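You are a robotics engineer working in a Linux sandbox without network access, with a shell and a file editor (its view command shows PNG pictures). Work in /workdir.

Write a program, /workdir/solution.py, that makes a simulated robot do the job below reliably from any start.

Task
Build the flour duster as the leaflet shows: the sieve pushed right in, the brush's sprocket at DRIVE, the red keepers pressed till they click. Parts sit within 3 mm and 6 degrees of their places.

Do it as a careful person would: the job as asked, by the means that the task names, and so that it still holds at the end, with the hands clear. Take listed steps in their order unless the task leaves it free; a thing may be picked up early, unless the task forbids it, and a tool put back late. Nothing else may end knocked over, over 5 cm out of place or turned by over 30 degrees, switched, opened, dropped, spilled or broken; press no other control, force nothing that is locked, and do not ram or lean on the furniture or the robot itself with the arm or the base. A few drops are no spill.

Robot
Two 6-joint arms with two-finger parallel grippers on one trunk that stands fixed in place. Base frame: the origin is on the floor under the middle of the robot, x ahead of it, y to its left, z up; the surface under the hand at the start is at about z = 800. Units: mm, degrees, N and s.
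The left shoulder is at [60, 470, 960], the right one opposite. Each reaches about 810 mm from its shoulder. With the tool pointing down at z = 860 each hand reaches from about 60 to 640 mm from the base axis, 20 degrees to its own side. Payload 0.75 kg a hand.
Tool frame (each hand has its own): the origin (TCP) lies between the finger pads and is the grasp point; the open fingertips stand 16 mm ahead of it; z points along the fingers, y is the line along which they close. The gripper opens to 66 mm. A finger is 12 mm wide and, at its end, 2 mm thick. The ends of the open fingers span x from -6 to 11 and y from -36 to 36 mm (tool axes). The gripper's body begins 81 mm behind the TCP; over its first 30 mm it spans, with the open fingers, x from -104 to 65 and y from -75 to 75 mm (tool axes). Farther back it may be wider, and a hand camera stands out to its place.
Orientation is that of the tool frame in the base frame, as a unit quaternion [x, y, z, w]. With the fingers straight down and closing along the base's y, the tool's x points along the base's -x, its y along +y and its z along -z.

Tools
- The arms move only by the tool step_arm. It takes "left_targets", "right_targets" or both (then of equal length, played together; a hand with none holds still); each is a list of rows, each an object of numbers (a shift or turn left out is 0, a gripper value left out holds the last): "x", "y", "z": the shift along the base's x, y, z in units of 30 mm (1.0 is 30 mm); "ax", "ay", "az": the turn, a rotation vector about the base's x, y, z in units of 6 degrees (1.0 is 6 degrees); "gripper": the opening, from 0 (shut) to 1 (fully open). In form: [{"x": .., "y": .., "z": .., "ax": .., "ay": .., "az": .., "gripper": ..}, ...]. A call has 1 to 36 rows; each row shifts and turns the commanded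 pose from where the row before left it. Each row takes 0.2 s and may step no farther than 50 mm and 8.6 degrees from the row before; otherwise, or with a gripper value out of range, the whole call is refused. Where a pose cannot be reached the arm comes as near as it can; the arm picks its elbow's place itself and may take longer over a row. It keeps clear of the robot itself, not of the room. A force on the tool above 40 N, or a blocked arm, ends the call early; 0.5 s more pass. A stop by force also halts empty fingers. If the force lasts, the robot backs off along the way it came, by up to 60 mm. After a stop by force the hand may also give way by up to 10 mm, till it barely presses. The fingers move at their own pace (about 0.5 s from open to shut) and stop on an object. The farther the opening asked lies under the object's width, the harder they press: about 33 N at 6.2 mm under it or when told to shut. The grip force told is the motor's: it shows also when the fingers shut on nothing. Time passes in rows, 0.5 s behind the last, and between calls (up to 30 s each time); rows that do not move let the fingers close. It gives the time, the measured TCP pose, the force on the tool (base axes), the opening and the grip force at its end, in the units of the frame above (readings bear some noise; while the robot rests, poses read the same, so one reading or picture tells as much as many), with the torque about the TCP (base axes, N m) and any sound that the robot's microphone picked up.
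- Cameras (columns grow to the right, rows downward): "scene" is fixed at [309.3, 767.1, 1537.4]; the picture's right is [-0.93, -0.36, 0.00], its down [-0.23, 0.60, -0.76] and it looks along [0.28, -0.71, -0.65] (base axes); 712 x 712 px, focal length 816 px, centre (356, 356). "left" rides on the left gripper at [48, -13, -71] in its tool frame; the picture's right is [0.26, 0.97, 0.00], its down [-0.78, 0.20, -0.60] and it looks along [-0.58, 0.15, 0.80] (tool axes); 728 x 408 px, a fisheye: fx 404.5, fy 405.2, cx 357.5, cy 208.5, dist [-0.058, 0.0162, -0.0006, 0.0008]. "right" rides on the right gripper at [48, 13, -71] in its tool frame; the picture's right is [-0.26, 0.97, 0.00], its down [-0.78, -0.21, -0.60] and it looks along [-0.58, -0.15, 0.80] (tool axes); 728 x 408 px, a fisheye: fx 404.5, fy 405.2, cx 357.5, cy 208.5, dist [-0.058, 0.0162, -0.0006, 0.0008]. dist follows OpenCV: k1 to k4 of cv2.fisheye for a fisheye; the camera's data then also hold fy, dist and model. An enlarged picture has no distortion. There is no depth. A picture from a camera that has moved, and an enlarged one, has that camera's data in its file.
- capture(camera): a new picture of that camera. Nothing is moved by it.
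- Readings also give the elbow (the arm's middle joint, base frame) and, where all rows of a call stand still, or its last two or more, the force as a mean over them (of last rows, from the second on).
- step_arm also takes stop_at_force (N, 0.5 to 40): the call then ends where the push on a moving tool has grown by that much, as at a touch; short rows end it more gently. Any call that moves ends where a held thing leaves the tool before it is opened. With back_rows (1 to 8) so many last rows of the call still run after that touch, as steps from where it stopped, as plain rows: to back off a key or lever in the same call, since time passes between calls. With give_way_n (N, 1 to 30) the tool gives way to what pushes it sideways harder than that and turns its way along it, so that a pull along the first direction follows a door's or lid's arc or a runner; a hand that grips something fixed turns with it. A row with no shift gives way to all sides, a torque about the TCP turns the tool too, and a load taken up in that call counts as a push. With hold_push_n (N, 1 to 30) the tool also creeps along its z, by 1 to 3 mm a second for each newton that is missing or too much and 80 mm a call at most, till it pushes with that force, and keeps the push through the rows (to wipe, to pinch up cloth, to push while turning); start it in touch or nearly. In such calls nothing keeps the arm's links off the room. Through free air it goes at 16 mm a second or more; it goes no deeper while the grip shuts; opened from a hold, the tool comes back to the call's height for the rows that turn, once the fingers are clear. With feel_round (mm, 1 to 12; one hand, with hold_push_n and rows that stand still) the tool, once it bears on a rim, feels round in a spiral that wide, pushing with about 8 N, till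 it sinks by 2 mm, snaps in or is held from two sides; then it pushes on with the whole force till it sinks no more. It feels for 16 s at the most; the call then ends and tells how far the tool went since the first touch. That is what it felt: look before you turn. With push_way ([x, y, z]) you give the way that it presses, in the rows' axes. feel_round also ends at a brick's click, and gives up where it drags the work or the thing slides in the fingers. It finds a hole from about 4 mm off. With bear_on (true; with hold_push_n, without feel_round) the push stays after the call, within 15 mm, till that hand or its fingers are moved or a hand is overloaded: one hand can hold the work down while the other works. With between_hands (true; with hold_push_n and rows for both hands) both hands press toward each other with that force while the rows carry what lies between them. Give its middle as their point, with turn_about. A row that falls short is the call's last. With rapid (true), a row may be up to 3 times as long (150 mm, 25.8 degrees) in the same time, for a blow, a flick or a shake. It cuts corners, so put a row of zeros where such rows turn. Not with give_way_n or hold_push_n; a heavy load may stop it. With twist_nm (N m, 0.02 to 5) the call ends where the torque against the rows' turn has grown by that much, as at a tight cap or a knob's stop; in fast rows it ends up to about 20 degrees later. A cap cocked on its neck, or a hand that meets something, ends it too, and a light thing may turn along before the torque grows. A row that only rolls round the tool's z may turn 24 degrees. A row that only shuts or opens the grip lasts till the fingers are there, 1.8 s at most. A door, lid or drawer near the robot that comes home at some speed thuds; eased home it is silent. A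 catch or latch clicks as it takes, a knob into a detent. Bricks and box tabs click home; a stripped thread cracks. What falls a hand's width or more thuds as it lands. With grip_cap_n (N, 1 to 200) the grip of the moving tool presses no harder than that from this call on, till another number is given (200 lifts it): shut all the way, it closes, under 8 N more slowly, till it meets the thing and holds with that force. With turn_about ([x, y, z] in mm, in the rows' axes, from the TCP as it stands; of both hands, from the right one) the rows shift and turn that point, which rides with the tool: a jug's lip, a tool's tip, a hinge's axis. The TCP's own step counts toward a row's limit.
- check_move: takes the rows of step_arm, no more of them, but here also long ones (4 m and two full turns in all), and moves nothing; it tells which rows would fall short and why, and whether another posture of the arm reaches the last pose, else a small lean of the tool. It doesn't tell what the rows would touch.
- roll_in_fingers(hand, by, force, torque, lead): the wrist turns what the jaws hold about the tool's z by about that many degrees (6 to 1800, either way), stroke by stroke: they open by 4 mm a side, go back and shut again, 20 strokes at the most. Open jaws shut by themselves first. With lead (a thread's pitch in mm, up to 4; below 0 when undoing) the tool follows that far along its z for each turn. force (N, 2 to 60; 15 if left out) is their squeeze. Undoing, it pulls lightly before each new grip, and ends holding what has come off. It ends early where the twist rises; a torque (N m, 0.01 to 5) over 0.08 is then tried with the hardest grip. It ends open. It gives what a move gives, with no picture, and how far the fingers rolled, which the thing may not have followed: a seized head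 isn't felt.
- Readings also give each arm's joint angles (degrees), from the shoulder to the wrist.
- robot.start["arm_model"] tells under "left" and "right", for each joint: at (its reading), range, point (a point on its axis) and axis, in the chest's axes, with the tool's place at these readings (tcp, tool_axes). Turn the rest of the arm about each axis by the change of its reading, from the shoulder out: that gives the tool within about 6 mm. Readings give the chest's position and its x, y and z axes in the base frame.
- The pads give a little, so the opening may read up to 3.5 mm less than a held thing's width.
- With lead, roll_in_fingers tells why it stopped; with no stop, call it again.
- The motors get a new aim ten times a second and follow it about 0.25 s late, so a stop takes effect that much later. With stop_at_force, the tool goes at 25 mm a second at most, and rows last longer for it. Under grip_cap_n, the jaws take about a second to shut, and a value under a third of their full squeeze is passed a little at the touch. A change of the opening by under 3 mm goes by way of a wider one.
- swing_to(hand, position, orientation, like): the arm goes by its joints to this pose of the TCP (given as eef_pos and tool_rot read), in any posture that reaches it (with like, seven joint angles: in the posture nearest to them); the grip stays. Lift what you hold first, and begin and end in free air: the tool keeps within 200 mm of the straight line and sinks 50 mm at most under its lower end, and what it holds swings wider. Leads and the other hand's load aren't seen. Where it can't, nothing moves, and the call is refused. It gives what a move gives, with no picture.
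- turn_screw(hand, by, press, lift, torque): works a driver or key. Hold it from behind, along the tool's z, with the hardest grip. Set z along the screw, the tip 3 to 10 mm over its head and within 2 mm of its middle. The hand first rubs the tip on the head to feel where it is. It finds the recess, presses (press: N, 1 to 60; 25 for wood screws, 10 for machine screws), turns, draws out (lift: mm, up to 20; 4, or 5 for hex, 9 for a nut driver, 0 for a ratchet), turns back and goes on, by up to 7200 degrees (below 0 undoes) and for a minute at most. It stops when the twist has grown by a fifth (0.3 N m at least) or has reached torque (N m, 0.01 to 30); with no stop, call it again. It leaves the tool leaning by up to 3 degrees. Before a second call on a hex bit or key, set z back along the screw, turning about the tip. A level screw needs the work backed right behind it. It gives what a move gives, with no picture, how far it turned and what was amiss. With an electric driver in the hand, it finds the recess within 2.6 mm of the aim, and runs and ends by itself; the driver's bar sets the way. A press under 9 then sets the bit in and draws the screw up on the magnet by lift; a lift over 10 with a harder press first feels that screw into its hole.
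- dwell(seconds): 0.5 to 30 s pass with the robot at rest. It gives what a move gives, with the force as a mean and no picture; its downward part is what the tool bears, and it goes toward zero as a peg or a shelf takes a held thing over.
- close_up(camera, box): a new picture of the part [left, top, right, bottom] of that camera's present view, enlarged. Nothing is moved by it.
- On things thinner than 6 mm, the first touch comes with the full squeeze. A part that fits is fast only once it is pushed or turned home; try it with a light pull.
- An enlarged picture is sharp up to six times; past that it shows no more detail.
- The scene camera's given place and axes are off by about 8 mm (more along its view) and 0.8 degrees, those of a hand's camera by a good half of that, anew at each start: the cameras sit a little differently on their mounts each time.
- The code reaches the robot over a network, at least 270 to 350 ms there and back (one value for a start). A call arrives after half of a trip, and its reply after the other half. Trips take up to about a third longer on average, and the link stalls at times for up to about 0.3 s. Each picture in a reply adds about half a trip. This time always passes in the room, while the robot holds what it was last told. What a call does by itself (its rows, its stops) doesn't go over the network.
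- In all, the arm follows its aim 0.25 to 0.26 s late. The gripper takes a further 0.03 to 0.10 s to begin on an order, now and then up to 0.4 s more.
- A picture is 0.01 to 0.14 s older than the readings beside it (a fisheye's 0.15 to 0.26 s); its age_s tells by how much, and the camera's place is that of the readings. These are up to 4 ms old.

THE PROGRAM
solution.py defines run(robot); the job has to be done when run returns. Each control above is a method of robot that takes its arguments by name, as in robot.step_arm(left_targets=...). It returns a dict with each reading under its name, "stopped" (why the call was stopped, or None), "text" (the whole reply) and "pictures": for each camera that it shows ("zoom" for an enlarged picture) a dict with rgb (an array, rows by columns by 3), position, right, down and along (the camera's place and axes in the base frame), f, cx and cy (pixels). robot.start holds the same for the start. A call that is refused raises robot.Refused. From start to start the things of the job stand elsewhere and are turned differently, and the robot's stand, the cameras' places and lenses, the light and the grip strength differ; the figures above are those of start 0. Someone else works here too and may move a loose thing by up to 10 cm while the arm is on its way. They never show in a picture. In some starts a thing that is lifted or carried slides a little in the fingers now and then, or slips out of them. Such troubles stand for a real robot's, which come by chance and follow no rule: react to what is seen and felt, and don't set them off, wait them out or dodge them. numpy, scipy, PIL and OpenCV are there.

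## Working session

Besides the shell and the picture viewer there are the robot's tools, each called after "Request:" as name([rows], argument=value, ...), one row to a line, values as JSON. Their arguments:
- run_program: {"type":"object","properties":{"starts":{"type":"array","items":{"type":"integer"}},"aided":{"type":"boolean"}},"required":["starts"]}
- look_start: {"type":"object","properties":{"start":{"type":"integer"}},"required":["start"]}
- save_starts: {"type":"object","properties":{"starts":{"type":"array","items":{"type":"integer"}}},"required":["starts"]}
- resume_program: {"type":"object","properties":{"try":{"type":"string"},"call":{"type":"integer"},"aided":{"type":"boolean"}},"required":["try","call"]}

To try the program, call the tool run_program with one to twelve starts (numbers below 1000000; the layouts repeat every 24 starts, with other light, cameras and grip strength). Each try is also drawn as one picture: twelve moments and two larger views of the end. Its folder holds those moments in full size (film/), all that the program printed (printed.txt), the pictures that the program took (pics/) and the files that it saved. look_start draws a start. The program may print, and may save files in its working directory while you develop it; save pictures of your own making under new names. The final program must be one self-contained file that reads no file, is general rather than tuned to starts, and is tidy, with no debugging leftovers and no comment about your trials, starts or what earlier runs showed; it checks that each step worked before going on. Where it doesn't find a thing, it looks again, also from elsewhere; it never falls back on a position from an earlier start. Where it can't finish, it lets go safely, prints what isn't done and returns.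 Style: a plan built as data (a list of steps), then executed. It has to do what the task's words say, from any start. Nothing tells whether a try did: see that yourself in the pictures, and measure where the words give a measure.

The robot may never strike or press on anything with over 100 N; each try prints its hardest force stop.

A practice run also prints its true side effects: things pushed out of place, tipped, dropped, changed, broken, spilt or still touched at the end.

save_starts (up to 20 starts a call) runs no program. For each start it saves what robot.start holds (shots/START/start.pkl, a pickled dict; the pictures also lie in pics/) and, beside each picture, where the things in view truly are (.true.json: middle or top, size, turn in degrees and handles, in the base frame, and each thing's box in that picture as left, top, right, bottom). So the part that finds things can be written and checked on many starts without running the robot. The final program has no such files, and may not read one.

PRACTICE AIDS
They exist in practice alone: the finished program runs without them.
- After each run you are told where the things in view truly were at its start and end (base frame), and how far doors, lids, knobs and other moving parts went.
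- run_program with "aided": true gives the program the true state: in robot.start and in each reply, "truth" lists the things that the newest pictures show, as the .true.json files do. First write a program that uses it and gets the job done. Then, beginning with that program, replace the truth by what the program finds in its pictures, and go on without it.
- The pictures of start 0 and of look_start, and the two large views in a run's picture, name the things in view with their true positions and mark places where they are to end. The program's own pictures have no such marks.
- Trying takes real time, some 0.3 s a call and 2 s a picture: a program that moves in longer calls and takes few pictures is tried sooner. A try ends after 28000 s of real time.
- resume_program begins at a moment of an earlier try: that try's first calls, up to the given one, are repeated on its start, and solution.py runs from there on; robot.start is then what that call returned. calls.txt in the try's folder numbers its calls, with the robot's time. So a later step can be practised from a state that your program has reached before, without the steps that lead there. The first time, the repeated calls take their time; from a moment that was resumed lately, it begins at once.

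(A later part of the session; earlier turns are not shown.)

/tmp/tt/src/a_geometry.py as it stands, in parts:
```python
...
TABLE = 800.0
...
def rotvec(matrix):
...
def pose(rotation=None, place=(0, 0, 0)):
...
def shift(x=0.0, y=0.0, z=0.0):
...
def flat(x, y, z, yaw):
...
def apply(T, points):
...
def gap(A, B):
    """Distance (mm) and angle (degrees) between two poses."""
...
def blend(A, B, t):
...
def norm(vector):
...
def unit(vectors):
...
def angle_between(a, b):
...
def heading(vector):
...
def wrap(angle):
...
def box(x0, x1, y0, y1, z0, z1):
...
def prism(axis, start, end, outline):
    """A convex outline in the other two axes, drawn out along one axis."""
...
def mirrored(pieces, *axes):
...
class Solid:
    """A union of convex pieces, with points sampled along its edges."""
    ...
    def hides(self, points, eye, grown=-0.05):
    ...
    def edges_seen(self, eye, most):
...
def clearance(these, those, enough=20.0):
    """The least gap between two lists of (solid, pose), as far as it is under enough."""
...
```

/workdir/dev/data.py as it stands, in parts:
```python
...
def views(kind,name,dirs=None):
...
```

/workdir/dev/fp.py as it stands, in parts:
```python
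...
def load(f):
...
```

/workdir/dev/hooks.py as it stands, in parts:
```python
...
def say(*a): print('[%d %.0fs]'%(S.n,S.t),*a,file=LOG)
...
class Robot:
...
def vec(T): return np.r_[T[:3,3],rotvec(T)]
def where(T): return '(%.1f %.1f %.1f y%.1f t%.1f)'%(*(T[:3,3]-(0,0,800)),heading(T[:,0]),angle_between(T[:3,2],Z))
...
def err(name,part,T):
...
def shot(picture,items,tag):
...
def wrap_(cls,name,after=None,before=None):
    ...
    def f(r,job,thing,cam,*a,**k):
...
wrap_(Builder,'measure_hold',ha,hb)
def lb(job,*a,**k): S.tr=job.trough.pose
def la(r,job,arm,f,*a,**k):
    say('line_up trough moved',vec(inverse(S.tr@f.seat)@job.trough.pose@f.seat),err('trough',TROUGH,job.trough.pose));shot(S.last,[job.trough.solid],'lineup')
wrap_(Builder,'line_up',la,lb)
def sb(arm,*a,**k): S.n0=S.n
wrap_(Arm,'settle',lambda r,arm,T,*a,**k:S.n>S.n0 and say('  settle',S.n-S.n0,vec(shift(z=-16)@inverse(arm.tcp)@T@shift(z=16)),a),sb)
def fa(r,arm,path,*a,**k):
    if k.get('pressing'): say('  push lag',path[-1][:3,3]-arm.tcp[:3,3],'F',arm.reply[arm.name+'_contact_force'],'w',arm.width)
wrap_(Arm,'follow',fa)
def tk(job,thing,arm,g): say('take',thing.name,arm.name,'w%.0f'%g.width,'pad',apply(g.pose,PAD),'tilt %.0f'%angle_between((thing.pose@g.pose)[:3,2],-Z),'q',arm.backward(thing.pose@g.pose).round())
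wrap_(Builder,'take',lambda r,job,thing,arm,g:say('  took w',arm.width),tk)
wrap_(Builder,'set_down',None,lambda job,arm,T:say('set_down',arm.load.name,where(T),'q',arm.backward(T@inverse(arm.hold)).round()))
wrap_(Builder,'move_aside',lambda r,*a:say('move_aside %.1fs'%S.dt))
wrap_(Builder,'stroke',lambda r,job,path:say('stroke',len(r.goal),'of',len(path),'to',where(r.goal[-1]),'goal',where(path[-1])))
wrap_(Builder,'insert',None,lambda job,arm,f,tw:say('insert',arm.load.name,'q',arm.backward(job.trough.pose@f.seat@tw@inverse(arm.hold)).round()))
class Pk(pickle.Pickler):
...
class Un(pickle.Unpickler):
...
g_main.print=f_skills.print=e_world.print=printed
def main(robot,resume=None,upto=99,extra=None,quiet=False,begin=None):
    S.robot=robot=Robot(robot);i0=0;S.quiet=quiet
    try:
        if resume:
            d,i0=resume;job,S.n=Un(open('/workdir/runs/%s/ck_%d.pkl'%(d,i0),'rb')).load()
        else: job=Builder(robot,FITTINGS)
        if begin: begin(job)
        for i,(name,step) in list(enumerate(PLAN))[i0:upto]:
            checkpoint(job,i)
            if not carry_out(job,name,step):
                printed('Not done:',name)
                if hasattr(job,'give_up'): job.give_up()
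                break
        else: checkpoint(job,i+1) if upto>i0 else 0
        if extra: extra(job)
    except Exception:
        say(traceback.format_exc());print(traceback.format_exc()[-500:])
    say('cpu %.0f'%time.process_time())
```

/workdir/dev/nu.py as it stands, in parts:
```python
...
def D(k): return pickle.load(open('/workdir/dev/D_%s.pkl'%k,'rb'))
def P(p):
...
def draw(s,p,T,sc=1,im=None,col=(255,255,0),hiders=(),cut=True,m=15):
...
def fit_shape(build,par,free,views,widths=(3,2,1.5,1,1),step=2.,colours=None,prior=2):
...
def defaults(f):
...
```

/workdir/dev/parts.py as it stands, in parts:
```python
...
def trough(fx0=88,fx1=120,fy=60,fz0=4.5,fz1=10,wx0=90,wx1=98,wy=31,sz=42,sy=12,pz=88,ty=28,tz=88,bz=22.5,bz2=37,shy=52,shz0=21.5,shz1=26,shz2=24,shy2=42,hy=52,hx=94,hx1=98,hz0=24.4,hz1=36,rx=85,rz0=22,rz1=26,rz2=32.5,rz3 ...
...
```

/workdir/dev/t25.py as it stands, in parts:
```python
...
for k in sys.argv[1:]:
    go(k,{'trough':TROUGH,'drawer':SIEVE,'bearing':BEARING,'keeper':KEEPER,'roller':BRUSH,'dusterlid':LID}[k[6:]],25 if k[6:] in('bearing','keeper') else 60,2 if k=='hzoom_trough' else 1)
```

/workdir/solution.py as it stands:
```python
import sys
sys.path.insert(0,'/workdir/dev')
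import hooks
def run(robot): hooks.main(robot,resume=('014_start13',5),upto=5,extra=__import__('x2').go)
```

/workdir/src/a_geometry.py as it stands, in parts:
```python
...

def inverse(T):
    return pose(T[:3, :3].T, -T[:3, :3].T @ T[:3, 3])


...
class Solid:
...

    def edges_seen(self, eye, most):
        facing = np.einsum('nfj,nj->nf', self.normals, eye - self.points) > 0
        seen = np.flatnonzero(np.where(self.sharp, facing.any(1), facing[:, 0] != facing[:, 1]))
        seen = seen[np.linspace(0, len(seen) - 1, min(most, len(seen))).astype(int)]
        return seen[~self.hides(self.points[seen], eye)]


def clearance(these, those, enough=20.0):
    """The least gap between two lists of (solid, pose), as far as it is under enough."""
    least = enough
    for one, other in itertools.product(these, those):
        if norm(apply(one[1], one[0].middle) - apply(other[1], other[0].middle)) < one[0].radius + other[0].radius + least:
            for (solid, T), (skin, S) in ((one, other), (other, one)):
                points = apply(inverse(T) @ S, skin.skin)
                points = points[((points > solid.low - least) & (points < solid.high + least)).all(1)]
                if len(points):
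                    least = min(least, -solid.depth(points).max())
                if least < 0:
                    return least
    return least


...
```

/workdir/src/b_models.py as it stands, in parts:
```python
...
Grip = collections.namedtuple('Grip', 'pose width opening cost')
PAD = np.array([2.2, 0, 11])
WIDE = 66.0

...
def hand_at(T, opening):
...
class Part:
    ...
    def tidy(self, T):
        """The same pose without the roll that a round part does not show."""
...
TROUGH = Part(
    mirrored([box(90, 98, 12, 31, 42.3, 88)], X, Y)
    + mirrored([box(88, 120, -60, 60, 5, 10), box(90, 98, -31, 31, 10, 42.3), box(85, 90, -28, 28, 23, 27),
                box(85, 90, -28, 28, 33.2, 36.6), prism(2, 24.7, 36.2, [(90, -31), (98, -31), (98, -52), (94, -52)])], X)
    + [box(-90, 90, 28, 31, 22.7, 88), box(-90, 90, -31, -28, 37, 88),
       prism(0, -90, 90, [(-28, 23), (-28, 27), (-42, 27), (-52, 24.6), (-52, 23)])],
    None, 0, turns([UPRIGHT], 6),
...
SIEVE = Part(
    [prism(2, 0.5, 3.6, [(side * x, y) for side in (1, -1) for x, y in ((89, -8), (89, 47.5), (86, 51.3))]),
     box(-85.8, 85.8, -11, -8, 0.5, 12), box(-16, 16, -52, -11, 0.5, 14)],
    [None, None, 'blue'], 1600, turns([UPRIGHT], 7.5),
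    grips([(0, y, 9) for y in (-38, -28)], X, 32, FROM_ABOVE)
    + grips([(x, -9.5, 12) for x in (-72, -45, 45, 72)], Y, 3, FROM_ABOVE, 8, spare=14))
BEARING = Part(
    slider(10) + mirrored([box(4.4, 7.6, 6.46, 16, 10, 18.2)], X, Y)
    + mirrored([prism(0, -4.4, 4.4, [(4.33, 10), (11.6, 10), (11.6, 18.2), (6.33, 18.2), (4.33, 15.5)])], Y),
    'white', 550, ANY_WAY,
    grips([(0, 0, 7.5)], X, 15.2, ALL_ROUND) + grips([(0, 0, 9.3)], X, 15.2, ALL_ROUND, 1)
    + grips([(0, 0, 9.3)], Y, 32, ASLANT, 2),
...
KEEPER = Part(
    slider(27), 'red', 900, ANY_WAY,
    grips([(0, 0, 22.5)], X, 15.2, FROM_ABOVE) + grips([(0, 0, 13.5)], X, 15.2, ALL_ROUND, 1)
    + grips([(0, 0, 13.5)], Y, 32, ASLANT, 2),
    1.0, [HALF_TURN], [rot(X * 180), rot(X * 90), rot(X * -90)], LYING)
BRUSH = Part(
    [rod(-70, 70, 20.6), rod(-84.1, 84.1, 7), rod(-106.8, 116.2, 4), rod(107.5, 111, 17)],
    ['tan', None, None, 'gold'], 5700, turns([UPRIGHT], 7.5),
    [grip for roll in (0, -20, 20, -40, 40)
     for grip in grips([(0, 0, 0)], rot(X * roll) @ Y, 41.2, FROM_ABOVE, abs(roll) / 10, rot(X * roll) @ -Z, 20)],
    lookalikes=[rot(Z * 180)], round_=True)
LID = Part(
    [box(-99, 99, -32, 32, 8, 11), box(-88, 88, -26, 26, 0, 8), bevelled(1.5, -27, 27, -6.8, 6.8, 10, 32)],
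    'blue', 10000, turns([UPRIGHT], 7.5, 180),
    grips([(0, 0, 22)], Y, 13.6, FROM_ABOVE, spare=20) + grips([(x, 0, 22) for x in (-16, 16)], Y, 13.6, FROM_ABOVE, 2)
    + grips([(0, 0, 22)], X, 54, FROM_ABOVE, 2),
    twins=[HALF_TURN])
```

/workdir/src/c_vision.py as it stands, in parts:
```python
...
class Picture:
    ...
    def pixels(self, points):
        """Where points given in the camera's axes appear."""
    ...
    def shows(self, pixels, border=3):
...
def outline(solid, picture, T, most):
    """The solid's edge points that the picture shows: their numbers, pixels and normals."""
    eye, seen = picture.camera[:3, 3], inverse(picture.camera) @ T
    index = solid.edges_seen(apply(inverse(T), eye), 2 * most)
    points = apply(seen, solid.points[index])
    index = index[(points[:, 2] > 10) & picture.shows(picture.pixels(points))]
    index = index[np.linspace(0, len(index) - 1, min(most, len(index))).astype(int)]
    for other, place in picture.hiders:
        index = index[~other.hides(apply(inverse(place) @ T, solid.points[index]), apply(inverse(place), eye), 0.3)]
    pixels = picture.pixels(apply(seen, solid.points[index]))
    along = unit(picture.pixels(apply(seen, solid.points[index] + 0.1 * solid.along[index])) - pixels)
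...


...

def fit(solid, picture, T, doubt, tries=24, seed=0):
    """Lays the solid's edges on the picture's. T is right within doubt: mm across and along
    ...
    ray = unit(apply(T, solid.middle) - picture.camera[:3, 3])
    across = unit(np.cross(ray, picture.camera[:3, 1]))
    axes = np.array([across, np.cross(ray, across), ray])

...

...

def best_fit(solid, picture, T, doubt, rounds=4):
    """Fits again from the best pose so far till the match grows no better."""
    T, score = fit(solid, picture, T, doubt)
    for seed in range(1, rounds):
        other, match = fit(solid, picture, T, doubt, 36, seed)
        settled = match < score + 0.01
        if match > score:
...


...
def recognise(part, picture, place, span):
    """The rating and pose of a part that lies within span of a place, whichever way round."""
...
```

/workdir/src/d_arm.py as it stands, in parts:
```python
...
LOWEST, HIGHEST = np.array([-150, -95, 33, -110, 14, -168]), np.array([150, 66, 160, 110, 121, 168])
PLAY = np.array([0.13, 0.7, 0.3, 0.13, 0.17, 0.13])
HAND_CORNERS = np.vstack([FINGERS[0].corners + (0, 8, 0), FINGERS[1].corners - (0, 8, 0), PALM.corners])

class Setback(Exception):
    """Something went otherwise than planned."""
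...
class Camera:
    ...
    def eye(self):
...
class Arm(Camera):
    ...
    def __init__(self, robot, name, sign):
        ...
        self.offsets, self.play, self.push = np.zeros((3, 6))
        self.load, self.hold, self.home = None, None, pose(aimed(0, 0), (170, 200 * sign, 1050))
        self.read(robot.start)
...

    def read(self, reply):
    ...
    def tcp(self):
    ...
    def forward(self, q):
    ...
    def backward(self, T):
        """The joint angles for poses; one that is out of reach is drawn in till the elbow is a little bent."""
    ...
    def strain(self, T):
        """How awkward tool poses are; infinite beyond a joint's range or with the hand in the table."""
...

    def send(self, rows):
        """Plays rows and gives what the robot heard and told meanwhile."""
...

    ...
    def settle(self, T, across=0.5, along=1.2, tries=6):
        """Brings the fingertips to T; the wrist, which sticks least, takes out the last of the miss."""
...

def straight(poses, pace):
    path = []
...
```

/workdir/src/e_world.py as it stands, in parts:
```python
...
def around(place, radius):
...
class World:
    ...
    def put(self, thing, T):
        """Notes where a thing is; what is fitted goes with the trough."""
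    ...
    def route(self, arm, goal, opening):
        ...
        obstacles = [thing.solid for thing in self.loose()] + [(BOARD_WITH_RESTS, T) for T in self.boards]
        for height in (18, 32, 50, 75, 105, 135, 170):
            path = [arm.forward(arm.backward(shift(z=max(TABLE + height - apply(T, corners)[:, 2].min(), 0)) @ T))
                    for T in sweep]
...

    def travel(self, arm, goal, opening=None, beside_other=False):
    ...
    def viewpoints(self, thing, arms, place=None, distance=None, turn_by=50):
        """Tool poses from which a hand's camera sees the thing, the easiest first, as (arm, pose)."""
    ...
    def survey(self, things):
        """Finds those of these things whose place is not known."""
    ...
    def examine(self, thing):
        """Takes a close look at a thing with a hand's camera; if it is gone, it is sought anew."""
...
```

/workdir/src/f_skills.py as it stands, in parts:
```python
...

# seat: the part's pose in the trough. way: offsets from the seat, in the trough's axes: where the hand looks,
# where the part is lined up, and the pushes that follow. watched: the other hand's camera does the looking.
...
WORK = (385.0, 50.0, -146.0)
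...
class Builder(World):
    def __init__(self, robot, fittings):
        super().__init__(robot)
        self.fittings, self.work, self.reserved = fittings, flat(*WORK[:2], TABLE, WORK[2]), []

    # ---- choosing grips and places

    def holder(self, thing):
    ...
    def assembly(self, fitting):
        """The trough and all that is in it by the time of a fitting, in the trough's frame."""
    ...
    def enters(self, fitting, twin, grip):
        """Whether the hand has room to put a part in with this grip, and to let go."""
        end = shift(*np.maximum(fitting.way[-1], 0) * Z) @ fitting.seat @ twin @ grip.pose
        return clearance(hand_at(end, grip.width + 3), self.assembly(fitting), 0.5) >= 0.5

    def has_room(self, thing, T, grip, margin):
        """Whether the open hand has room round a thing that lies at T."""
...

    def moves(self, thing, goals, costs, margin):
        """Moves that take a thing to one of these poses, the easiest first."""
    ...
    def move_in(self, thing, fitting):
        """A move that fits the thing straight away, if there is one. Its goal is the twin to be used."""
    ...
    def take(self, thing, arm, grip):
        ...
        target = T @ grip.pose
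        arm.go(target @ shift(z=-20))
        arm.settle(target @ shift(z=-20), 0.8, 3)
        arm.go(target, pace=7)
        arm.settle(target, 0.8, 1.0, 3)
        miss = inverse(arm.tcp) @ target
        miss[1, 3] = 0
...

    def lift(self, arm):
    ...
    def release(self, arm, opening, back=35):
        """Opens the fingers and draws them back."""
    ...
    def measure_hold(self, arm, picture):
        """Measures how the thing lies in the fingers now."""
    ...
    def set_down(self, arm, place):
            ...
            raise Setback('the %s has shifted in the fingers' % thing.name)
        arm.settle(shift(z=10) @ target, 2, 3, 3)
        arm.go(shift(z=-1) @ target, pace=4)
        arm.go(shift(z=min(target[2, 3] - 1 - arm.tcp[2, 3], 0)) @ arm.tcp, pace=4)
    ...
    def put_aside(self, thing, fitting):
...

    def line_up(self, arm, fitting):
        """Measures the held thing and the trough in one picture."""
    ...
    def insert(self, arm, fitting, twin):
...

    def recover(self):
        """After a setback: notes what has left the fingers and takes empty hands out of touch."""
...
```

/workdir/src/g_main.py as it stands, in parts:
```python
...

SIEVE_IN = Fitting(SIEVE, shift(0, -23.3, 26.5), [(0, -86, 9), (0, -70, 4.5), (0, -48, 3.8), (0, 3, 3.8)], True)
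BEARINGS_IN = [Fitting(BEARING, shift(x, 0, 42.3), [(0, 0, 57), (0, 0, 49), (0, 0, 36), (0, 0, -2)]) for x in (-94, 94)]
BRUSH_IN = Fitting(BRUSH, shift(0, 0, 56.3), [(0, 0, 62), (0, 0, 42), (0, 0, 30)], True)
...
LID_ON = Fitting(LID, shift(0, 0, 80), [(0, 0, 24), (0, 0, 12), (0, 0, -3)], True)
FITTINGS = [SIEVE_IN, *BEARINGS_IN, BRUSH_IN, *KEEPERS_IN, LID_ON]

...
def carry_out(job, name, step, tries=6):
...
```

```bash
cd /workdir; cat > dev/t28.py <<'EOF'
from nu import *
V=D('hzoom_trough');views=[]
for d in V[::2]:
    p=P(d);t=d['t']
    q,T=recognise(TROUGH,p,np.array(t['centre'],float),60)
    if q>1.35 and abs(wrap(heading(T[:,0])-t['yaw']))<10: views.append([p,T])
print(len(views))
pickle.dump([(V.index(p.d) if 0 else i,T) for i,(p,T) in enumerate(views)],open('/tmp/tv.pkl','wb'))
def build(r0=27,r1=30,u0=33.4,u1=36.6,ky=-40,fy=-52,f0=23,f1=24.6,tw=89.5,b0=22.7,w0=37):
    return (mirrored([box(90, 98, 12, 31, 42.3, 88)], X, Y)
    + mirrored([box(88, 120, -60, 60, 5, 10), box(90, 98, -31, 31, 10, 42.3), box(85, 90, -28, 28, r0, r1),
                box(85, 90, -28, 28, u0, u1), prism(2, 24.7, 36.2, [(90, -31), (98, -31), (98, -52), (94, -52)])], X)
    + [box(-90, 90, 28, 31, b0, 88), box(-90, 90, -31, -28, w0, 88),
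       prism(0, -tw, tw, [(-28, f0), (-28, r1), (ky, r1), (fy, f1), (fy, f0)])])
for init in (dict(r0=23,r1=27,ky=-42),dict(),dict(ky=-31,r0=26)):
    par={**defaults(build),**init}
    print(fit_shape(build,par,list(par),[list(v) for v in views],widths=(2,1.5,1,1)))
# front views
fr=sorted(views,key=lambda v:unit(v[0].camera[:3,3]-v[1][:3,3])@v[1][:3,1])[:2]
s=Solid(build(**par))
cv2.imwrite('/tmp/m.png',np.hstack([cv2.resize(draw(s,p,T,1.5,cut=False),(900,900)) for p,T in fr]))
EOF
cd dev; time python t28.py
```

```text
41
score 0.5244923203116648
{'r0': 23.04, 'r1': 26.32, 'u0': 33.12, 'u1': 34.72, 'ky': -42.42, 'fy': -52.59, 'f0': 25.8, 'f1': 25.69, 'tw': 90.27, 'b0': 22.68, 'w0': 37.08}
score 0.5169638863350035
{'r0': 27.38, 'r1': 29.59, 'u0': 33.09, 'u1': 34.72, 'ky': -45.36, 'fy': -52.57, 'f0': 25.78, 'f1': 25.67, 'tw': 90.25, 'b0': 22.68, 'w0': 37.08}
score 0.5299504042997607
{'r0': 27.4, 'r1': 29.59, 'u0': 33.13, 'u1': 34.73, 'ky': -38.74, 'fy': -52.59, 'f0': 25.8, 'f1': 25.69, 'tw': 90.37, 'b0': 22.68, 'w0': 37.08}
real	1m38.104s
user	1m29.348s
sys	0m7.938s
```

View /tmp/m.png

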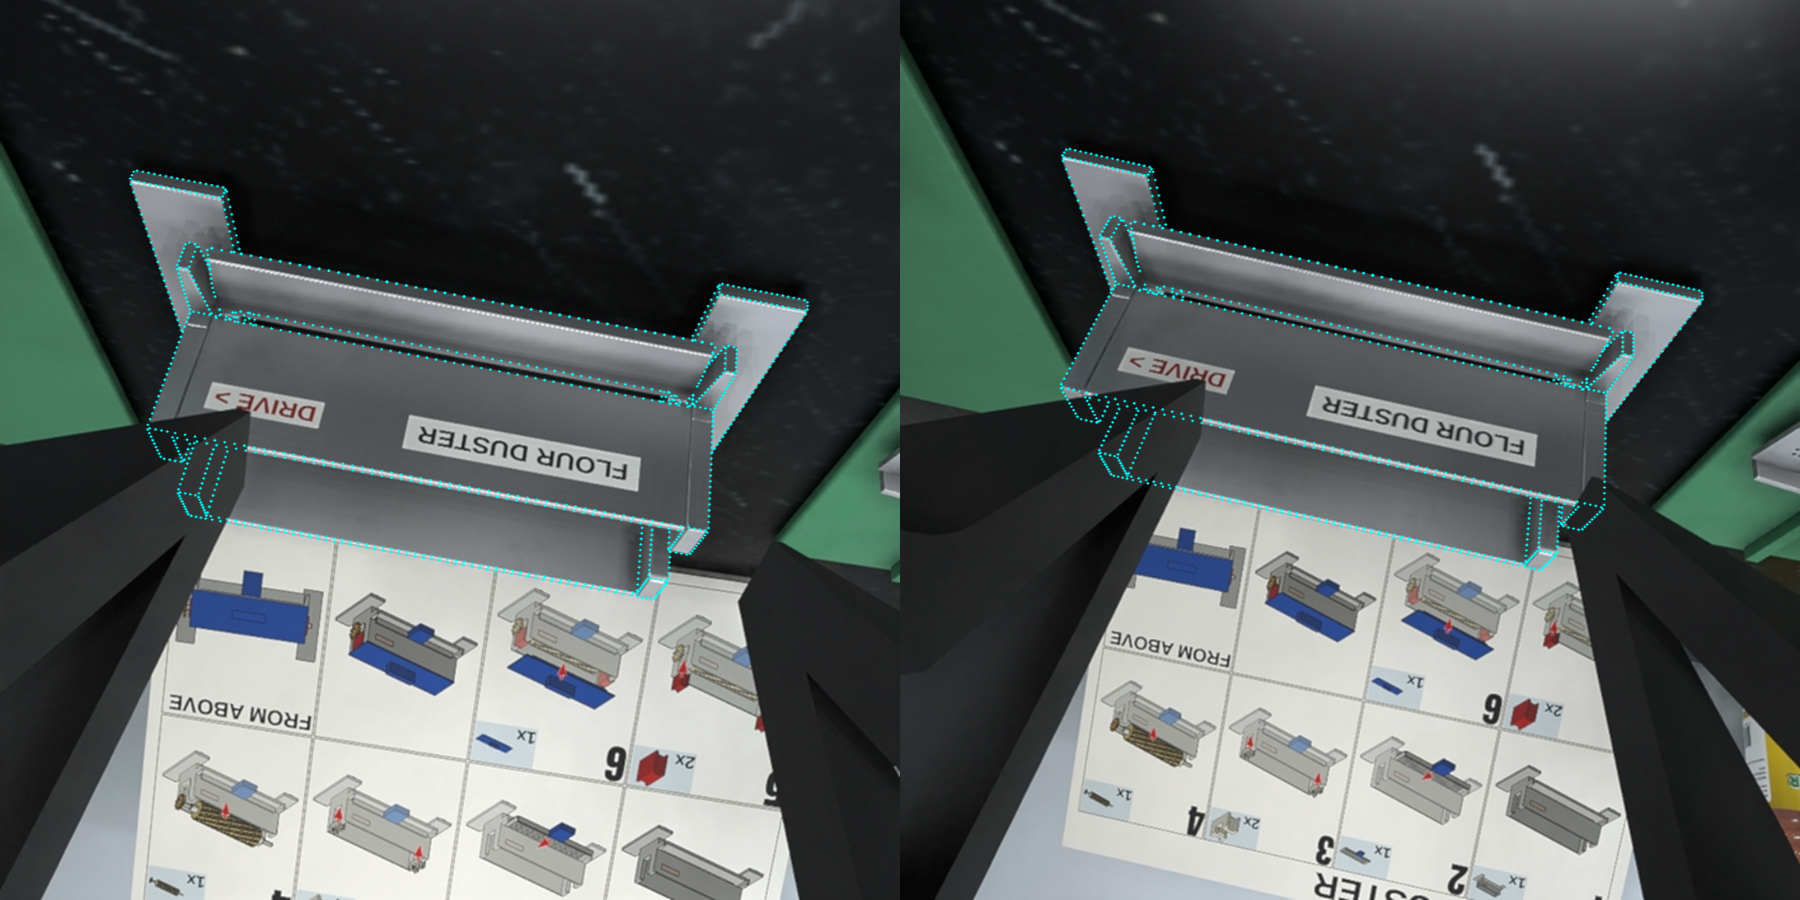

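```bash
cd /workdir; cat > dev/off.py <<'EOF'
"""offline: load a checkpoint with the current src"""
import os,sys,tempfile
d=tempfile.mkdtemp();os.chdir(d);sys.path.insert(0,'/workdir/dev')
from hooks import *
import hooks
def ck(run,i):
    S.robot=None;job,_=Un(open('/workdir/runs/%s/ck_%d.pkl'%(run,i),'rb')).load();return job
EOF
cat > /tmp/a.py <<'EOF'
import sys;sys.path.insert(0,'/workdir/dev')
from off import *
job=ck('018_start13',8);b=job.things[3];print(where(job.trough.pose))
seats=np.array([job.trough.pose@BRUSH_IN.seat])
for k,m in zip(range(5),job.moves(b,seats,np.zeros(1),2)):
    end=shift(z=30)@BRUSH_IN.seat@m.grip.pose
    print(m.arm.name,m.grip.pose[:3,2],[clearance(hand_at(end,44.2),[s],5) for s in job.assembly(BRUSH_IN)],job.enters(BRUSH_IN,np.eye(4),m.grip))
print(job.move_in(b,BRUSH_IN))
print(np.maximum(BRUSH_IN.way[-1],0)*Z)
EOF
python /tmp/a.py
```

```text
(399.4 53.7 3.9 y-145.1 t1.0)
right [-0.4  0.  -0.9] [np.float64(0.09246003735839459), 5, 5, 5] False
right [-0.5  0.  -0.9] [np.float64(-0.2022911336687816), 5, 5, 5] False
right [-0.3  0.  -1. ] [np.float64(0.4173182447452408), 5, 5, 5] False
right [-0.6  0.  -0.8] [np.float64(-0.4618919940795303), 5, 5, 5] False
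right [-0.5  0.  -0.9] [np.float64(-0.9188407990129379), 5, 5, 5] False
None
[ 0.  0. 30.]
```

```bash
cd /workdir; python - <<'EOF'
import re
def sub(f,a,b,n=1):
    s=open(f).read();assert a in s,(f,a);open(f,'w').write(s.replace(a,b,n))
def between(f,a,b,new):
    s=open(f).read();i=s.index(a);j=s.index(b,i) if b else len(s);open(f,'w').write(s[:i]+new+s[j:])
sub('src/b_models.py',"box(85, 90, -28, 28, 23, 27),\n                box(85, 90, -28, 28, 33.2, 36.6)","box(85, 90, -28, 28, 27.4, 29.8),\n                box(85, 90, -28, 28, 33.2, 34.8)")
sub('src/b_models.py',"[(-28, 23), (-28, 27), (-42, 27), (-52, 24.6), (-52, 23)]","[(-28, 27), (-28, 29.8), (-37, 29.8), (-52.5, 26.3), (-52, 23.5)]")
between('src/a_geometry.py',"    def edges_seen(","def clearance",'''    def edges_seen(self, eye, most, among=True):
        """The numbers of so many edge points, at the most, that are seen from a place."""
        facing = np.einsum('nfj,nj->nf', self.normals, eye - self.points) > 0
        seen = thinned(np.flatnonzero(np.where(self.sharp, facing.any(1), facing[:, 0] != facing[:, 1]) & among), most)
        return seen[~self.hides(self.points[seen], eye)]


def thinned(values, most):
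    return values[np.linspace(0, len(values) - 1, min(most, len(values))).astype(int)]


''')
sub('src/a_geometry.py','''def inverse(T):''','''def levelled(T):
    return flat(T[0, 3], T[1, 3], TABLE, heading(T[:, 0]))


def inverse(T):''')
between('src/c_vision.py',"    index = solid.edges_seen(apply(inverse(T), eye), 2 * most)","    for other, place in picture.hiders","""    points = apply(seen, solid.points)
    within = (points[:, 2] > 10) & picture.shows(picture.pixels(points))
    index = thinned(solid.edges_seen(apply(inverse(T), eye), 2 * most, within), most)
""")
between('src/c_vision.py',"def fit(solid","    across = unit",'''def fit(solid, picture, T, doubt, tries=24, seed=0, standing=False):
    """Lays the solid's edges on the picture's. T is right within doubt: mm across and along the view (for a
    standing thing, level and upward), degrees of tilt and of heading. Gives the pose and how well the edges match."""
    doubt = np.array(doubt, float)[[0, 0, 1, 2, 2, 3]]
    ray = Z if standing else unit(apply(T, solid.middle) - picture.camera[:3, 3])
''')
sub('src/c_vision.py',"across = unit(np.cross(ray, picture.camera[:3, 1]))","across = X if standing else unit(np.cross(ray, picture.camera[:3, 1]))")
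sub('src/c_vision.py',"def best_fit(solid, picture, T, doubt, rounds=4):","def best_fit(solid, picture, T, doubt, rounds=4, standing=False):")
sub('src/c_vision.py',"""    T, score = fit(solid, picture, T, doubt)
    for seed in range(1, rounds):
        other, match = fit(solid, picture, T, doubt, 36, seed)
""","""    start = T
    T, score = fit(solid, picture, T, doubt, standing=standing)
    for seed in range(1, rounds):
        other, match = fit(solid, picture, start if standing else T, doubt, 36, seed, standing)
""")
between('src/d_arm.py',"    def send(self","def straight",'''    def send(self, rows, **options):
        for start in range(0, len(rows), 36):
            self.read(self.robot.step_arm(**{self.name + '_targets': rows[start:start + 36]}, **options))
            self.clicked |= 'click' in self.reply['text']
            if self.reply['stopped']:
                self.play, self.push = np.zeros((2, 6))
                raise Setback('the %s arm was stopped: %s' % (self.name, self.reply['stopped']))

    def follow(self, path, opening=None, pressing=False):
        """Goes through tool poses, a row each, with the aim led ahead of each moving joint by its play.
        While it is pressing, what each move falls short by is added to the push."""
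        course = np.vstack([self.joints, self.backward(np.array(path)) - self.offsets])
        aim, play, rows = self.forward(self.joints + self.play + self.push), np.zeros(6), []
        self.push = self.push * pressing
        for before, target in zip(course, course[1:]):
            play = np.clip(play + 8 * (target - before), -PLAY, PLAY)
            last, aim = aim, self.forward(target + play + self.push)
            step = np.r_[(aim[:3, 3] - last[:3, 3]) / 30, rotvec(aim @ inverse(last)) / 6]
            count = int(max(norm(step[:3]) / 1.6, norm(step[3:]) / 1.4)) + 1
            rows += [dict(zip(('x', 'y', 'z', 'ax', 'ay', 'az'), map(float, step / count))) for _ in range(count)]
        if opening is not None and abs(opening - self.width) > 3:
            rows[0]['gripper'] = opening / WIDE
        self.send(rows + [{'x': 0.0}])
        lead = play + course[-1] - self.joints
        self.play = np.clip(lead, -PLAY, PLAY)
        if pressing:
            self.push += lead - self.play
        else:
            driven = (course[-1] - course[-3:][0]) * np.sign(play) > 0.4
            self.play += 0.7 * driven * (play - self.play)

    def go(self, *poses, pace=12.0, **options):
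        """Goes straight from pose to pose, pace millimetres a row."""
        self.follow(straight([self.tcp, *poses], pace), **options)

    def miss(self, T):
        """What the fingertips have yet to go to reach T."""
        return apply(T, TIP) - apply(self.tcp, TIP)

    def reach(self, T, near, tries=3):
        """Corrects till the fingertips are near T; along the fingers twice as much will do."""
        for _ in range(tries):
            if norm(self.miss(T) @ T[:3, :3] * (1, 1, 0.5)) > near or gap(self.tcp, T)[1] > 1.5:
                self.go(T)

    def home_in(self, T, way):
        """Comes in to T again and again from one side, so that friction acts alike and each miss is taken out."""
        side = self.forward(self.backward(shift(*-9 * way) @ T) + SIDESTEP)
        for near in (0.45, 0.5, 0.6, 0.7, 0.9, 1.2):
            self.follow(straight([self.tcp, side], 12) + [side, blend(side, T, 0.5), T])
            if norm(np.cross(self.miss(T), way)) < near and abs(self.miss(T) @ way) < 3:
                return

    def feel_in(self, way):
        """Feels round with what is held till it sinks in."""
        self.relax()
        self.send([{'x': 0.0}] * 2, hold_push_n=8, feel_round=4, push_way=list(map(float, way)))
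        self.play = np.zeros(6)

    def relax(self):
        """Takes back what the aim leads by."""
        self.follow([self.tcp])

    def jaws(self, opening):
        self.send([{'gripper': min(opening / WIDE, 1.0)}])


''')
sub('src/d_arm.py',"PLAY = np.array([0.13, 0.7, 0.3, 0.13, 0.17, 0.13])\n","PLAY = np.array([0.14, 0.7, 0.36, 0.13, 0.17, 0.13])\nSIDESTEP = np.array([0.5, 0, 0, -0.6, 0, 0.6])\n")
sub('src/d_arm.py',"        self.load, self.hold, self.home = None, None,","        self.clicked = False\n        self.load, self.hold, self.home = None, None,")
sub('src/b_models.py',"PAD = np.array([2.2, 0, 11])\n","PAD, TIP = np.array([2.2, 0, 11]), np.array([2.2, 0, 16])\n")
sub('src/e_world.py',"        for height in (18, 32, 50, 75, 105, 135, 170):\n","        for height in (18, 45, 62, 85, 110, 135, 170)[gap(arm.tcp, goal)[0] > 60:]:\n")

between('src/f_skills.py',"# seat: the part's","Move = ","""# seat: the part's pose in the trough. out: the way back out of it, in the trough's axes. The part is measured at
# hover, lined up at ready, has entered at inside and is pushed on to home: these are offsets from the seat.
# spare: how much the fingers open to let go. watched: the other hand's camera does the looking.
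Fitting = collections.namedtuple('Fitting', 'part seat out hover ready inside home spare watched')
""")
between('src/f_skills.py',"        end = shift(*np.maximum","    def has_room","""        end = shift(z=max(fitting.home[2], 0)) @ fitting.seat @ twin @ grip.pose
        return clearance(hand_at(end, grip.width + 2.5), self.assembly(fitting), 0.5) >= 0.5

""")
sub('src/f_skills.py',"""        arm.go(target @ shift(z=-20))
        arm.settle(target @ shift(z=-20), 0.8, 3)
        arm.go(target, pace=7)
        arm.settle(target, 0.8, 1.0, 3)
""","""        arm.go(target @ shift(z=-20))
        arm.reach(target @ shift(z=-20), 1.2 if grip.opening - grip.width < 8 else 2)
        arm.go(target, pace=7)
        arm.reach(target @ shift(z=0.5), 1.3, 2)
""")
sub('src/f_skills.py',"        arm.settle(shift(z=10) @ target, 2, 3, 3)\n","        arm.reach(shift(z=10) @ target, 3)\n")
between('src/f_skills.py',"    def line_up(","    def recover(",'''    def view_of_trough(self, camera, thing):
        """A picture of a thing at the trough, in which the trough is measured and then counts as hiding it."""
        picture = self.picture(camera, around(thing.middle - 15 * Z, thing.part.solid.radius + 30), thing, self.trough)
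        hiders = picture.hiders
        picture.hiders = hiders + [thing.solid]
        T, edges = best_fit(TROUGH.solid, picture, levelled(self.trough.pose), (2.5, 1, 0.25, 0.6), 3, standing=True)
        if edges < 0.25:
            self.trough_moved = True
            raise Setback('the trough is not where it was')
        self.put(self.trough, T)
        picture.hiders = hiders + [self.trough.solid]
        return picture

    def tool_at(self, arm, fitting, twin, offset):
        return self.trough.pose @ shift(*offset) @ fitting.seat @ twin @ inverse(arm.hold)

    def line_up(self, arm, fitting, twin):
        """Holds a part before its place and measures both in one picture."""
        thing, camera = arm.load, self.other(arm) if fitting.watched else arm
        for attempt in range(3):
            hover = self.tool_at(arm, fitting, twin, fitting.hover)
            if attempt == 0:
                self.travel(arm, hover)
            arm.reach(hover, 3)
            thing.pose = arm.tcp @ arm.hold
            if fitting.watched and attempt == 0:
                self.travel(*self.viewpoint(self.trough, camera, (thing.middle + self.trough.middle) / 2), beside_other=True)
            if self.measure_hold(arm, self.view_of_trough(camera, thing)) < 0.25:
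                raise Setback('the %s cannot be made out in the fingers' % thing.name)
            if (not self.enters(fitting, twin, Grip(inverse(arm.hold), arm.width + 1.3, 0, 0))
                    or arm.strain(self.tool_at(arm, fitting, twin, fitting.ready)) == np.inf):
                raise Setback('the %s has shifted in the fingers' % thing.name)
            if max(gap(hover, self.tool_at(arm, fitting, twin, fitting.hover))) < 8:
                return camera
        raise Setback('the %s does not lie still in the fingers' % thing.name)

    def viewpoint(self, thing, arm, place):
        for view in self.viewpoints(thing, [arm], place, 290, 75):
            return view
        raise Setback('the %s hand finds no place to look from' % arm.name)

    def enter(self, arm, fitting, twin):
        """Puts the part's tip into its place; if it bears on the rim, it feels its way in."""
        way = -self.trough.pose[:3, :3] @ fitting.out
        hover, ready, inside = (self.tool_at(arm, fitting, twin, at) for at in (fitting.hover, fitting.ready, fitting.inside))
        arm.home_in(ready, way)
        arm.go(shift(*inside[:3, 3] - ready[:3, 3]) @ arm.tcp, pace=5, pressing=True)
        if arm.miss(inside) @ way > 7 and fitting.part is not SIEVE:
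            arm.feel_in(way)
        if arm.miss(inside) @ way > 7:
            arm.go(hover, pace=6)
            raise Setback('the %s does not go in' % arm.load.name)

    def press_home(self, arm, fitting, twin):
        """Pushes on, harder each time, till the part is home or clicks, and lets go."""
        thing, way = arm.load, -self.trough.pose[:3, :3] @ fitting.out
        home, seated = (self.tool_at(arm, fitting, twin, at) for at in (fitting.home, (0, 0, 0)))
        home, arm.clicked = shift(*way * (arm.miss(home) @ way)) @ arm.tcp, False
        for _ in range(5 if fitting.part is KEEPER else 3):
            arm.go(home, pace=5, pressing=True)
            if arm.clicked or fitting.part is not KEEPER and min(arm.miss(seated) @ way, arm.miss(home) @ way - 2) < 0:
                break
        arm.relax()
        self.release(arm, arm.width + fitting.spare, 50)
        thing.seat = fitting.seat @ twin
        self.put(self.trough, self.trough.pose)

    def inspect(self, thing, fitting, camera):
        """Gives how far a fitted part stands short of its seat, and how far it is off otherwise."""
        picture, solid = self.view_of_trough(camera, thing), thing.part.solid
        out, seated = self.trough.pose[:3, :3] @ fitting.out, thing.pose
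        T, edges = max((best_fit(solid, picture, shift(*out * short) @ seated, (2, 3, 2, 2), 2) for short in (0, 5, 12)),
                       key=lambda found: found[1])
        thing.pose = thing.part.tidy(T)
        ray = unit(thing.middle - camera.eye)
        weigh = np.eye(3) - 0.75 * np.outer(ray, ray)
        miss, out = weigh @ (thing.middle - apply(seated, solid.middle)), weigh @ out
        short = miss @ out / (out @ out)
        askew = angle_between(T[:3, 0], seated[:3, 0]) * solid.radius / 100
        return short, max(norm(miss - short * out), askew) if edges > 0.3 else np.inf

    def fit(self, fitting):
        """Takes a part, if need be by way of the table, and puts it in."""
        if self.trough_moved:
            self.examine(self.trough)
            self.trough_moved = False
        spare = [thing for thing in self.things if thing.part is fitting.part and thing.seat is None]
        self.survey(spare)
        thing = max(spare, key=lambda thing: thing.pose[1, 3] + 1000 * bool(self.holder(thing)))
        for _ in range(4):
            if not self.holder(thing):
                self.examine(thing)
            move = self.move_in(thing, fitting)
            if move:
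                arm, grip, twin = move
                if not arm.load:
                    self.take(thing, arm, grip)
                    self.lift(arm)
                camera = self.line_up(arm, fitting, twin)
                self.enter(arm, fitting, twin)
                self.press_home(arm, fitting, twin)
                return self.inspect(thing, fitting, camera)
            self.put_aside(thing, fitting)
        raise Setback('the %s cannot be brought into a good grip' % thing.name)

''')
sub('src/f_skills.py',"flat(*WORK[:2], TABLE, WORK[2]), []\n","flat(*WORK[:2], TABLE, WORK[2]), []\n        self.trough_moved = False\n")
between('src/g_main.py',"SIEVE_IN =","FITTINGS =","""SIEVE_IN = Fitting(SIEVE, shift(0, -23.3, 29.5), -Y, (0, -88, 7), (0, -78, 0.5), (0, -38, -1), (0, 3, -0.5), 10, True)
BEARINGS_IN = [Fitting(BEARING, shift(x, 0, 42.3), Z, Z * 57, Z * 50, Z * 32, Z * -4, 6, False) for x in (-94, 94)]
BRUSH_IN = Fitting(BRUSH, shift(0, 0, 56.3), Z, Z * 62, Z * 50, Z * 36, Z * 32, 4, True)
KEEPERS_IN = [Fitting(KEEPER, shift(x, 0, 60.5), Z, Z * 39, Z * 32, Z * 14, Z * -5, 6, False) for x in (-94, 94)]
LID_ON = Fitting(LID, shift(0, 0, 80), Z, Z * 24, Z * 13, Z * -1, Z * -4, 12, True)
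""")
# hooks
between('dev/hooks.py',"def lb(job","def fa(r","""def lb(job,*a,**k): S.tr=job.trough.pose
def la(r,job,cam,thing,*a,**k):
    at=pose(job.trough.pose[:3,:3],thing.middle)
    say('trough by',cam.name,'moved',vec(inverse(at)@job.trough.pose@inverse(S.tr)@at),where(job.trough.pose),err('trough',TROUGH,job.trough.pose))
    h=r.hiders;r.hiders=h[:-1]+[thing.solid];shot(r,[job.trough.solid],'lineup');r.hiders=h
wrap_(Builder,'view_of_trough',la,lb)
def ia(r,job,thing,f,cam):
    say('INSPECT',thing.name,np.array(r),vec(inverse(job.trough.pose@thing.seat)@thing.pose),err(thing.name,thing.part,thing.pose));shot(S.last,[thing.solid],'inspect')
wrap_(Builder,'inspect',ia)
def sb(arm,*a,**k): S.n0=S.n
wrap_(Arm,'reach',lambda r,arm,T,*a,**k:S.n>S.n0 and say('  reach',S.n-S.n0,arm.miss(T)@T[:3,:3],a),sb)
wrap_(Arm,'home_in',lambda r,arm,T,*a,**k:say('  home_in',S.n-S.n0,arm.miss(T),rotvec(T@inverse(arm.tcp))),sb)
wrap_(Arm,'feel_in',lambda r,arm,*a,**k:say('  FEEL',[l for l in arm.reply['text'].split('\\n') if not l.startswith(('left','right','chest','time'))]))
""")
sub('dev/hooks.py',"wrap_(Builder,'insert',None,","wrap_(Builder,'line_up',None,")
sub('dev/hooks.py',"carry_out(job,name,step):","carry_out(job,name,step,tries):")
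sub('dev/hooks.py',"begin=None):","begin=None,tries=4):")
EOF
cat > dev/x1.py <<'EOF'
from hooks import *
def own(r,job,arm,f,tw):
    if f.watched:
        p=job.picture(arm,around(arm.tcp[:3,3],200),arm.load,job.trough);shot(p,[(arm.load.part.solid,arm.tcp@arm.hold),job.trough.solid],'own')
wrap_(Builder,'line_up',own)
def begin(job):
    for a in job.arms: a.push=np.zeros(6);a.clicked=False
    job.trough_moved=True
EOF
cat > /tmp/a.py <<'EOF'
import sys;sys.path.insert(0,'/workdir/dev')
from fp import *
import time
for n in ('205_lineup','219_lineup','229_lineup','259_lineup','172_lineup'):
    p,it=load('/workdir/runs/018_start13/fits/%s.pkl'%n);o=[];t0=time.time()
    for dx,dy in ((0,0),(2,0),(-2,2),(0,-3),(4,3)):
        T,e=best_fit(TROUGH.solid,p,flat(400.3+dx,52.5+dy,800,-145.2),(2.5,1,.25,.6),3,standing=True)
        o.append('%s %.2f'%((apply(T,(94 if n[:3] in('259','172') else -94,0,88))-(0,0,888)).round(1),e))
    print(n,*o,'%.1f'%((time.time()-t0)/5))
EOF
python /tmp/a.py; dev/stub.sh "resume=('014_start13',5),begin=__import__('x1').begin"
```

```text
205_lineup [477.2 106.6   0.1] 0.52 [477.2 106.6   0.1] 0.52 [477.1 106.6  -0.1] 0.52 [477.2 106.6   0.1] 0.51 [477.2 106.6   0. ] 0.52 0.2
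219_lineup [475.3 108.1   1.3] 0.50 [477.2 106.8   0.2] 0.53 [475.2 108.    1.4] 0.51 [475.3 108.1   1.3] 0.50 [475.3 108.    1.2] 0.49 0.2
229_lineup [477.2 106.9  -0.1] 0.52 [477.2 106.9  -0.2] 0.52 [477.2 106.9  -0. ] 0.51 [480.9 101.6  -0.7] 0.40 [477.2 106.9  -0.2] 0.52 0.2
259_lineup [323.2  -2.1   0.7] 0.59 [323.2  -2.1   0.7] 0.59 [321.8  -0.1   1. ] 0.59 [323.2  -2.1   0.6] 0.59 [323.2  -2.1   0.7] 0.59 0.2
172_lineup [322.2   0.8   0.1] 0.39 [322.3   0.8   0. ] 0.39 [322.3   0.8   0. ] 0.39 [322.2   0.8   0.1] 0.39 [322.3   0.8  -0.1] 0.39 0.3
```

```bash
cd /workdir; cat > dev/ed.py <<'EOF'
def sub(f,a,b,n=1):
    f='/workdir/'+f;s=open(f).read();assert a in s,(f,a);open(f,'w').write(s.replace(a,b,n))
def between(f,a,b,new):
    f='/workdir/'+f;s=open(f).read();i=s.index(a);j=s.index(b,i) if b else len(s);open(f,'w').write(s[:i]+new+s[j:])
EOF
cd dev; python - <<'EOF'
from ed import *
sub('src/f_skills.py',"def view_of_trough(self, camera, thing):","def view_of_trough(self, camera, thing, fitting):")
sub('src/f_skills.py',"""        picture = self.picture(camera, around(thing.middle - 15 * Z, thing.part.solid.radius + 30), thing, self.trough)
""","""        mouth = around(apply(self.trough.pose, (fitting.seat[0, 3], 0, 70)), thing.part.solid.radius + 30)
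        picture = self.picture(camera, np.vstack([mouth, apply(thing.pose, thing.part.solid.corners)]), thing, self.trough)
""")
sub('src/f_skills.py',"self.view_of_trough(camera, thing)","self.view_of_trough(camera, thing, fitting)",2)
sub('src/f_skills.py',"""            if attempt == 0:
                self.travel(arm, hover)
            arm.reach(hover, 3)
""","""            self.travel(arm, hover, beside_other=attempt > 0)
""")
sub('src/f_skills.py',"""        hover, ready, inside = (self.tool_at(arm, fitting, twin, at) for at in (fitting.hover, fitting.ready, fitting.inside))
""","""        ready, inside = (self.tool_at(arm, fitting, twin, at) for at in (fitting.ready, fitting.inside))
""")
sub('src/f_skills.py',"            arm.go(hover, pace=6)\n","            arm.go(shift(*-12 * way) @ ready, pace=6)\n")
sub('src/f_skills.py',"fitting.hover))) < 8:","fitting.hover))) < 12:")
sub('src/g_main.py',"Z, Z * 57, Z * 50,","Z, (-x / 4, 0, 100), Z * 50,")
sub('src/g_main.py',"Z, Z * 39, Z * 32,","Z, (-x / 4, 0, 82), Z * 32,")
sub('src/g_main.py',"(0, -88, 7), (0, -78, 0.5)","(0, -92, 9), (0, -78, 0.5)")
sub('src/g_main.py',"Z * 24, Z * 13","Z * 30, Z * 13")
EOF
```

```text
(no output)
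```

Request:
resume_program(try="014_start13", call=126, aided=true)

```text
start 13: the program ran to its end; ended at 335 s after 40 calls; force stops 0; side effects: duster sieve is still touched; picture: runs/021_start13/film.png
truly, at the start (base frame, mm): flour duster trough middle [666.0, 27.0, 844.0], turned -81.0 degrees; sieve drawer middle [708.0, 380.0, 824.0], turned 96.0 degrees; shaft bearing middle [484.0, 145.0, 809.0], turned -90.0 degrees; shaft bearing middle [486.0, 76.0, 809.0], turned 60.0 degrees; brush roller middle [536.0, -263.0, 833.0], turned -89.0 degrees; duster lid middle [663.0, -313.0, 824.0], turned -83.0 degrees; bearing keeper middle [449.0, 418.0, 813.0], turned -151.0 degrees; bearing keeper middle [540.0, 300.0, 821.0], turned -33.0 degrees; green parts board middle [640.0, 320.0, 808.0], turned -90.0 degrees
truly, at the end (base frame, mm): flour duster trough middle [401.0, 53.0, 844.0], turned -145.0 degrees; sieve drawer middle [334.0, 154.0, 839.0], turned -145.0 degrees; shaft bearing middle [442.0, 245.0, 809.0], turned -121.0 degrees; shaft bearing middle [442.0, 314.0, 809.0], turned 75.0 degrees; brush roller middle [536.0, -263.0, 833.0], turned -89.0 degrees; duster lid middle [663.0, -313.0, 824.0], turned -83.0 degrees; bearing keeper middle [449.0, 418.0, 813.0], turned -151.0 degrees; bearing keeper middle [540.0, 300.0, 821.0], turned -33.0 degrees; green parts board middle [640.0, 320.0, 808.0], turned -90.0 degrees
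truly, parts that move: dial turns from 0 (shut) to 355 (open) degrees: 0 at the start, 0 to 0 on the way, 0 at the end
push the sieve in: the sieve has shifted in the fingers
push the sieve in: no hand can take the sieve
push the sieve in: no hand can take the sieve
push the sieve in: no hand can take the sieve
Not done: push the sieve in
```

```bash
cd /workdir; grep -v "spot\|refine\|took\|move_aside" runs/021_start13/trace.txt | cut -c1-200 | head -150
```

```text
[126 0s] == step 5 push the sieve in
[131 269s] take sieve left w32 pad [  0. -28.   9.] tilt 37 q [-10.  53.  56.  17.  36. -27.]
[135 276s]   reach 1 [0.1 0.8 0.9] (2,)
[138 280s]   reach 2 [ 2.5 -0.1  1.4] (1.3, 2)
[140 283s] set_down sieve (335.3 420.2 -0.5 y-60.0 t0.0) q [ -0.  23. 118. -19.  73. 161.]
[142 290s] hold sieve 0.48 w31.5 moved [ 1.6  1.3  0.3  0.6 -3.5 -0.1] err [-0.9 -0.8  1.2] y0 tilt 8
[143 293s]   reach 1 [-0.4 -0.8  0.9] (3,)
[149 304s] take sieve left w32 pad [  0. -38.   9.] tilt 1 q [-15.   2. 140.   0.  39. -46.]
[155 315s] insert sieve q [-50.  32.  84.  -0.  64.   5.]
[158 324s] trough by right moved [-1.  -1.5 -0.  -0.1 -0.1  0.1] (399.0 55.2 -0.2 y-145.2 t0.1) err [-1.9  2.2 -0.2] y-0 tilt 0
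[158 324s] hold sieve 0.54 w31.4 moved [ -0.4   0.5 -15.6  -0.9  11.9  -0.4] err [-0.9 -0.4  7.8] y-0 tilt 2
[158 324s] PRINT push the sieve in: the sieve has shifted in the fingers
[160 327s] PRINT push the sieve in: no hand can take the sieve
[162 330s] PRINT push the sieve in: no hand can take the sieve
[164 332s] PRINT push the sieve in: no hand can take the sieve
[166 334s] PRINT Not done: push the sieve in
[166 334s] cpu 10
```

```bash
cd /workdir; f=runs/021_start13/fits; python mont.py /tmp/m.png 2 728 $f/158_hold_sieve.jpg $f/158_lineup.jpg
```

```text
(no output)
```

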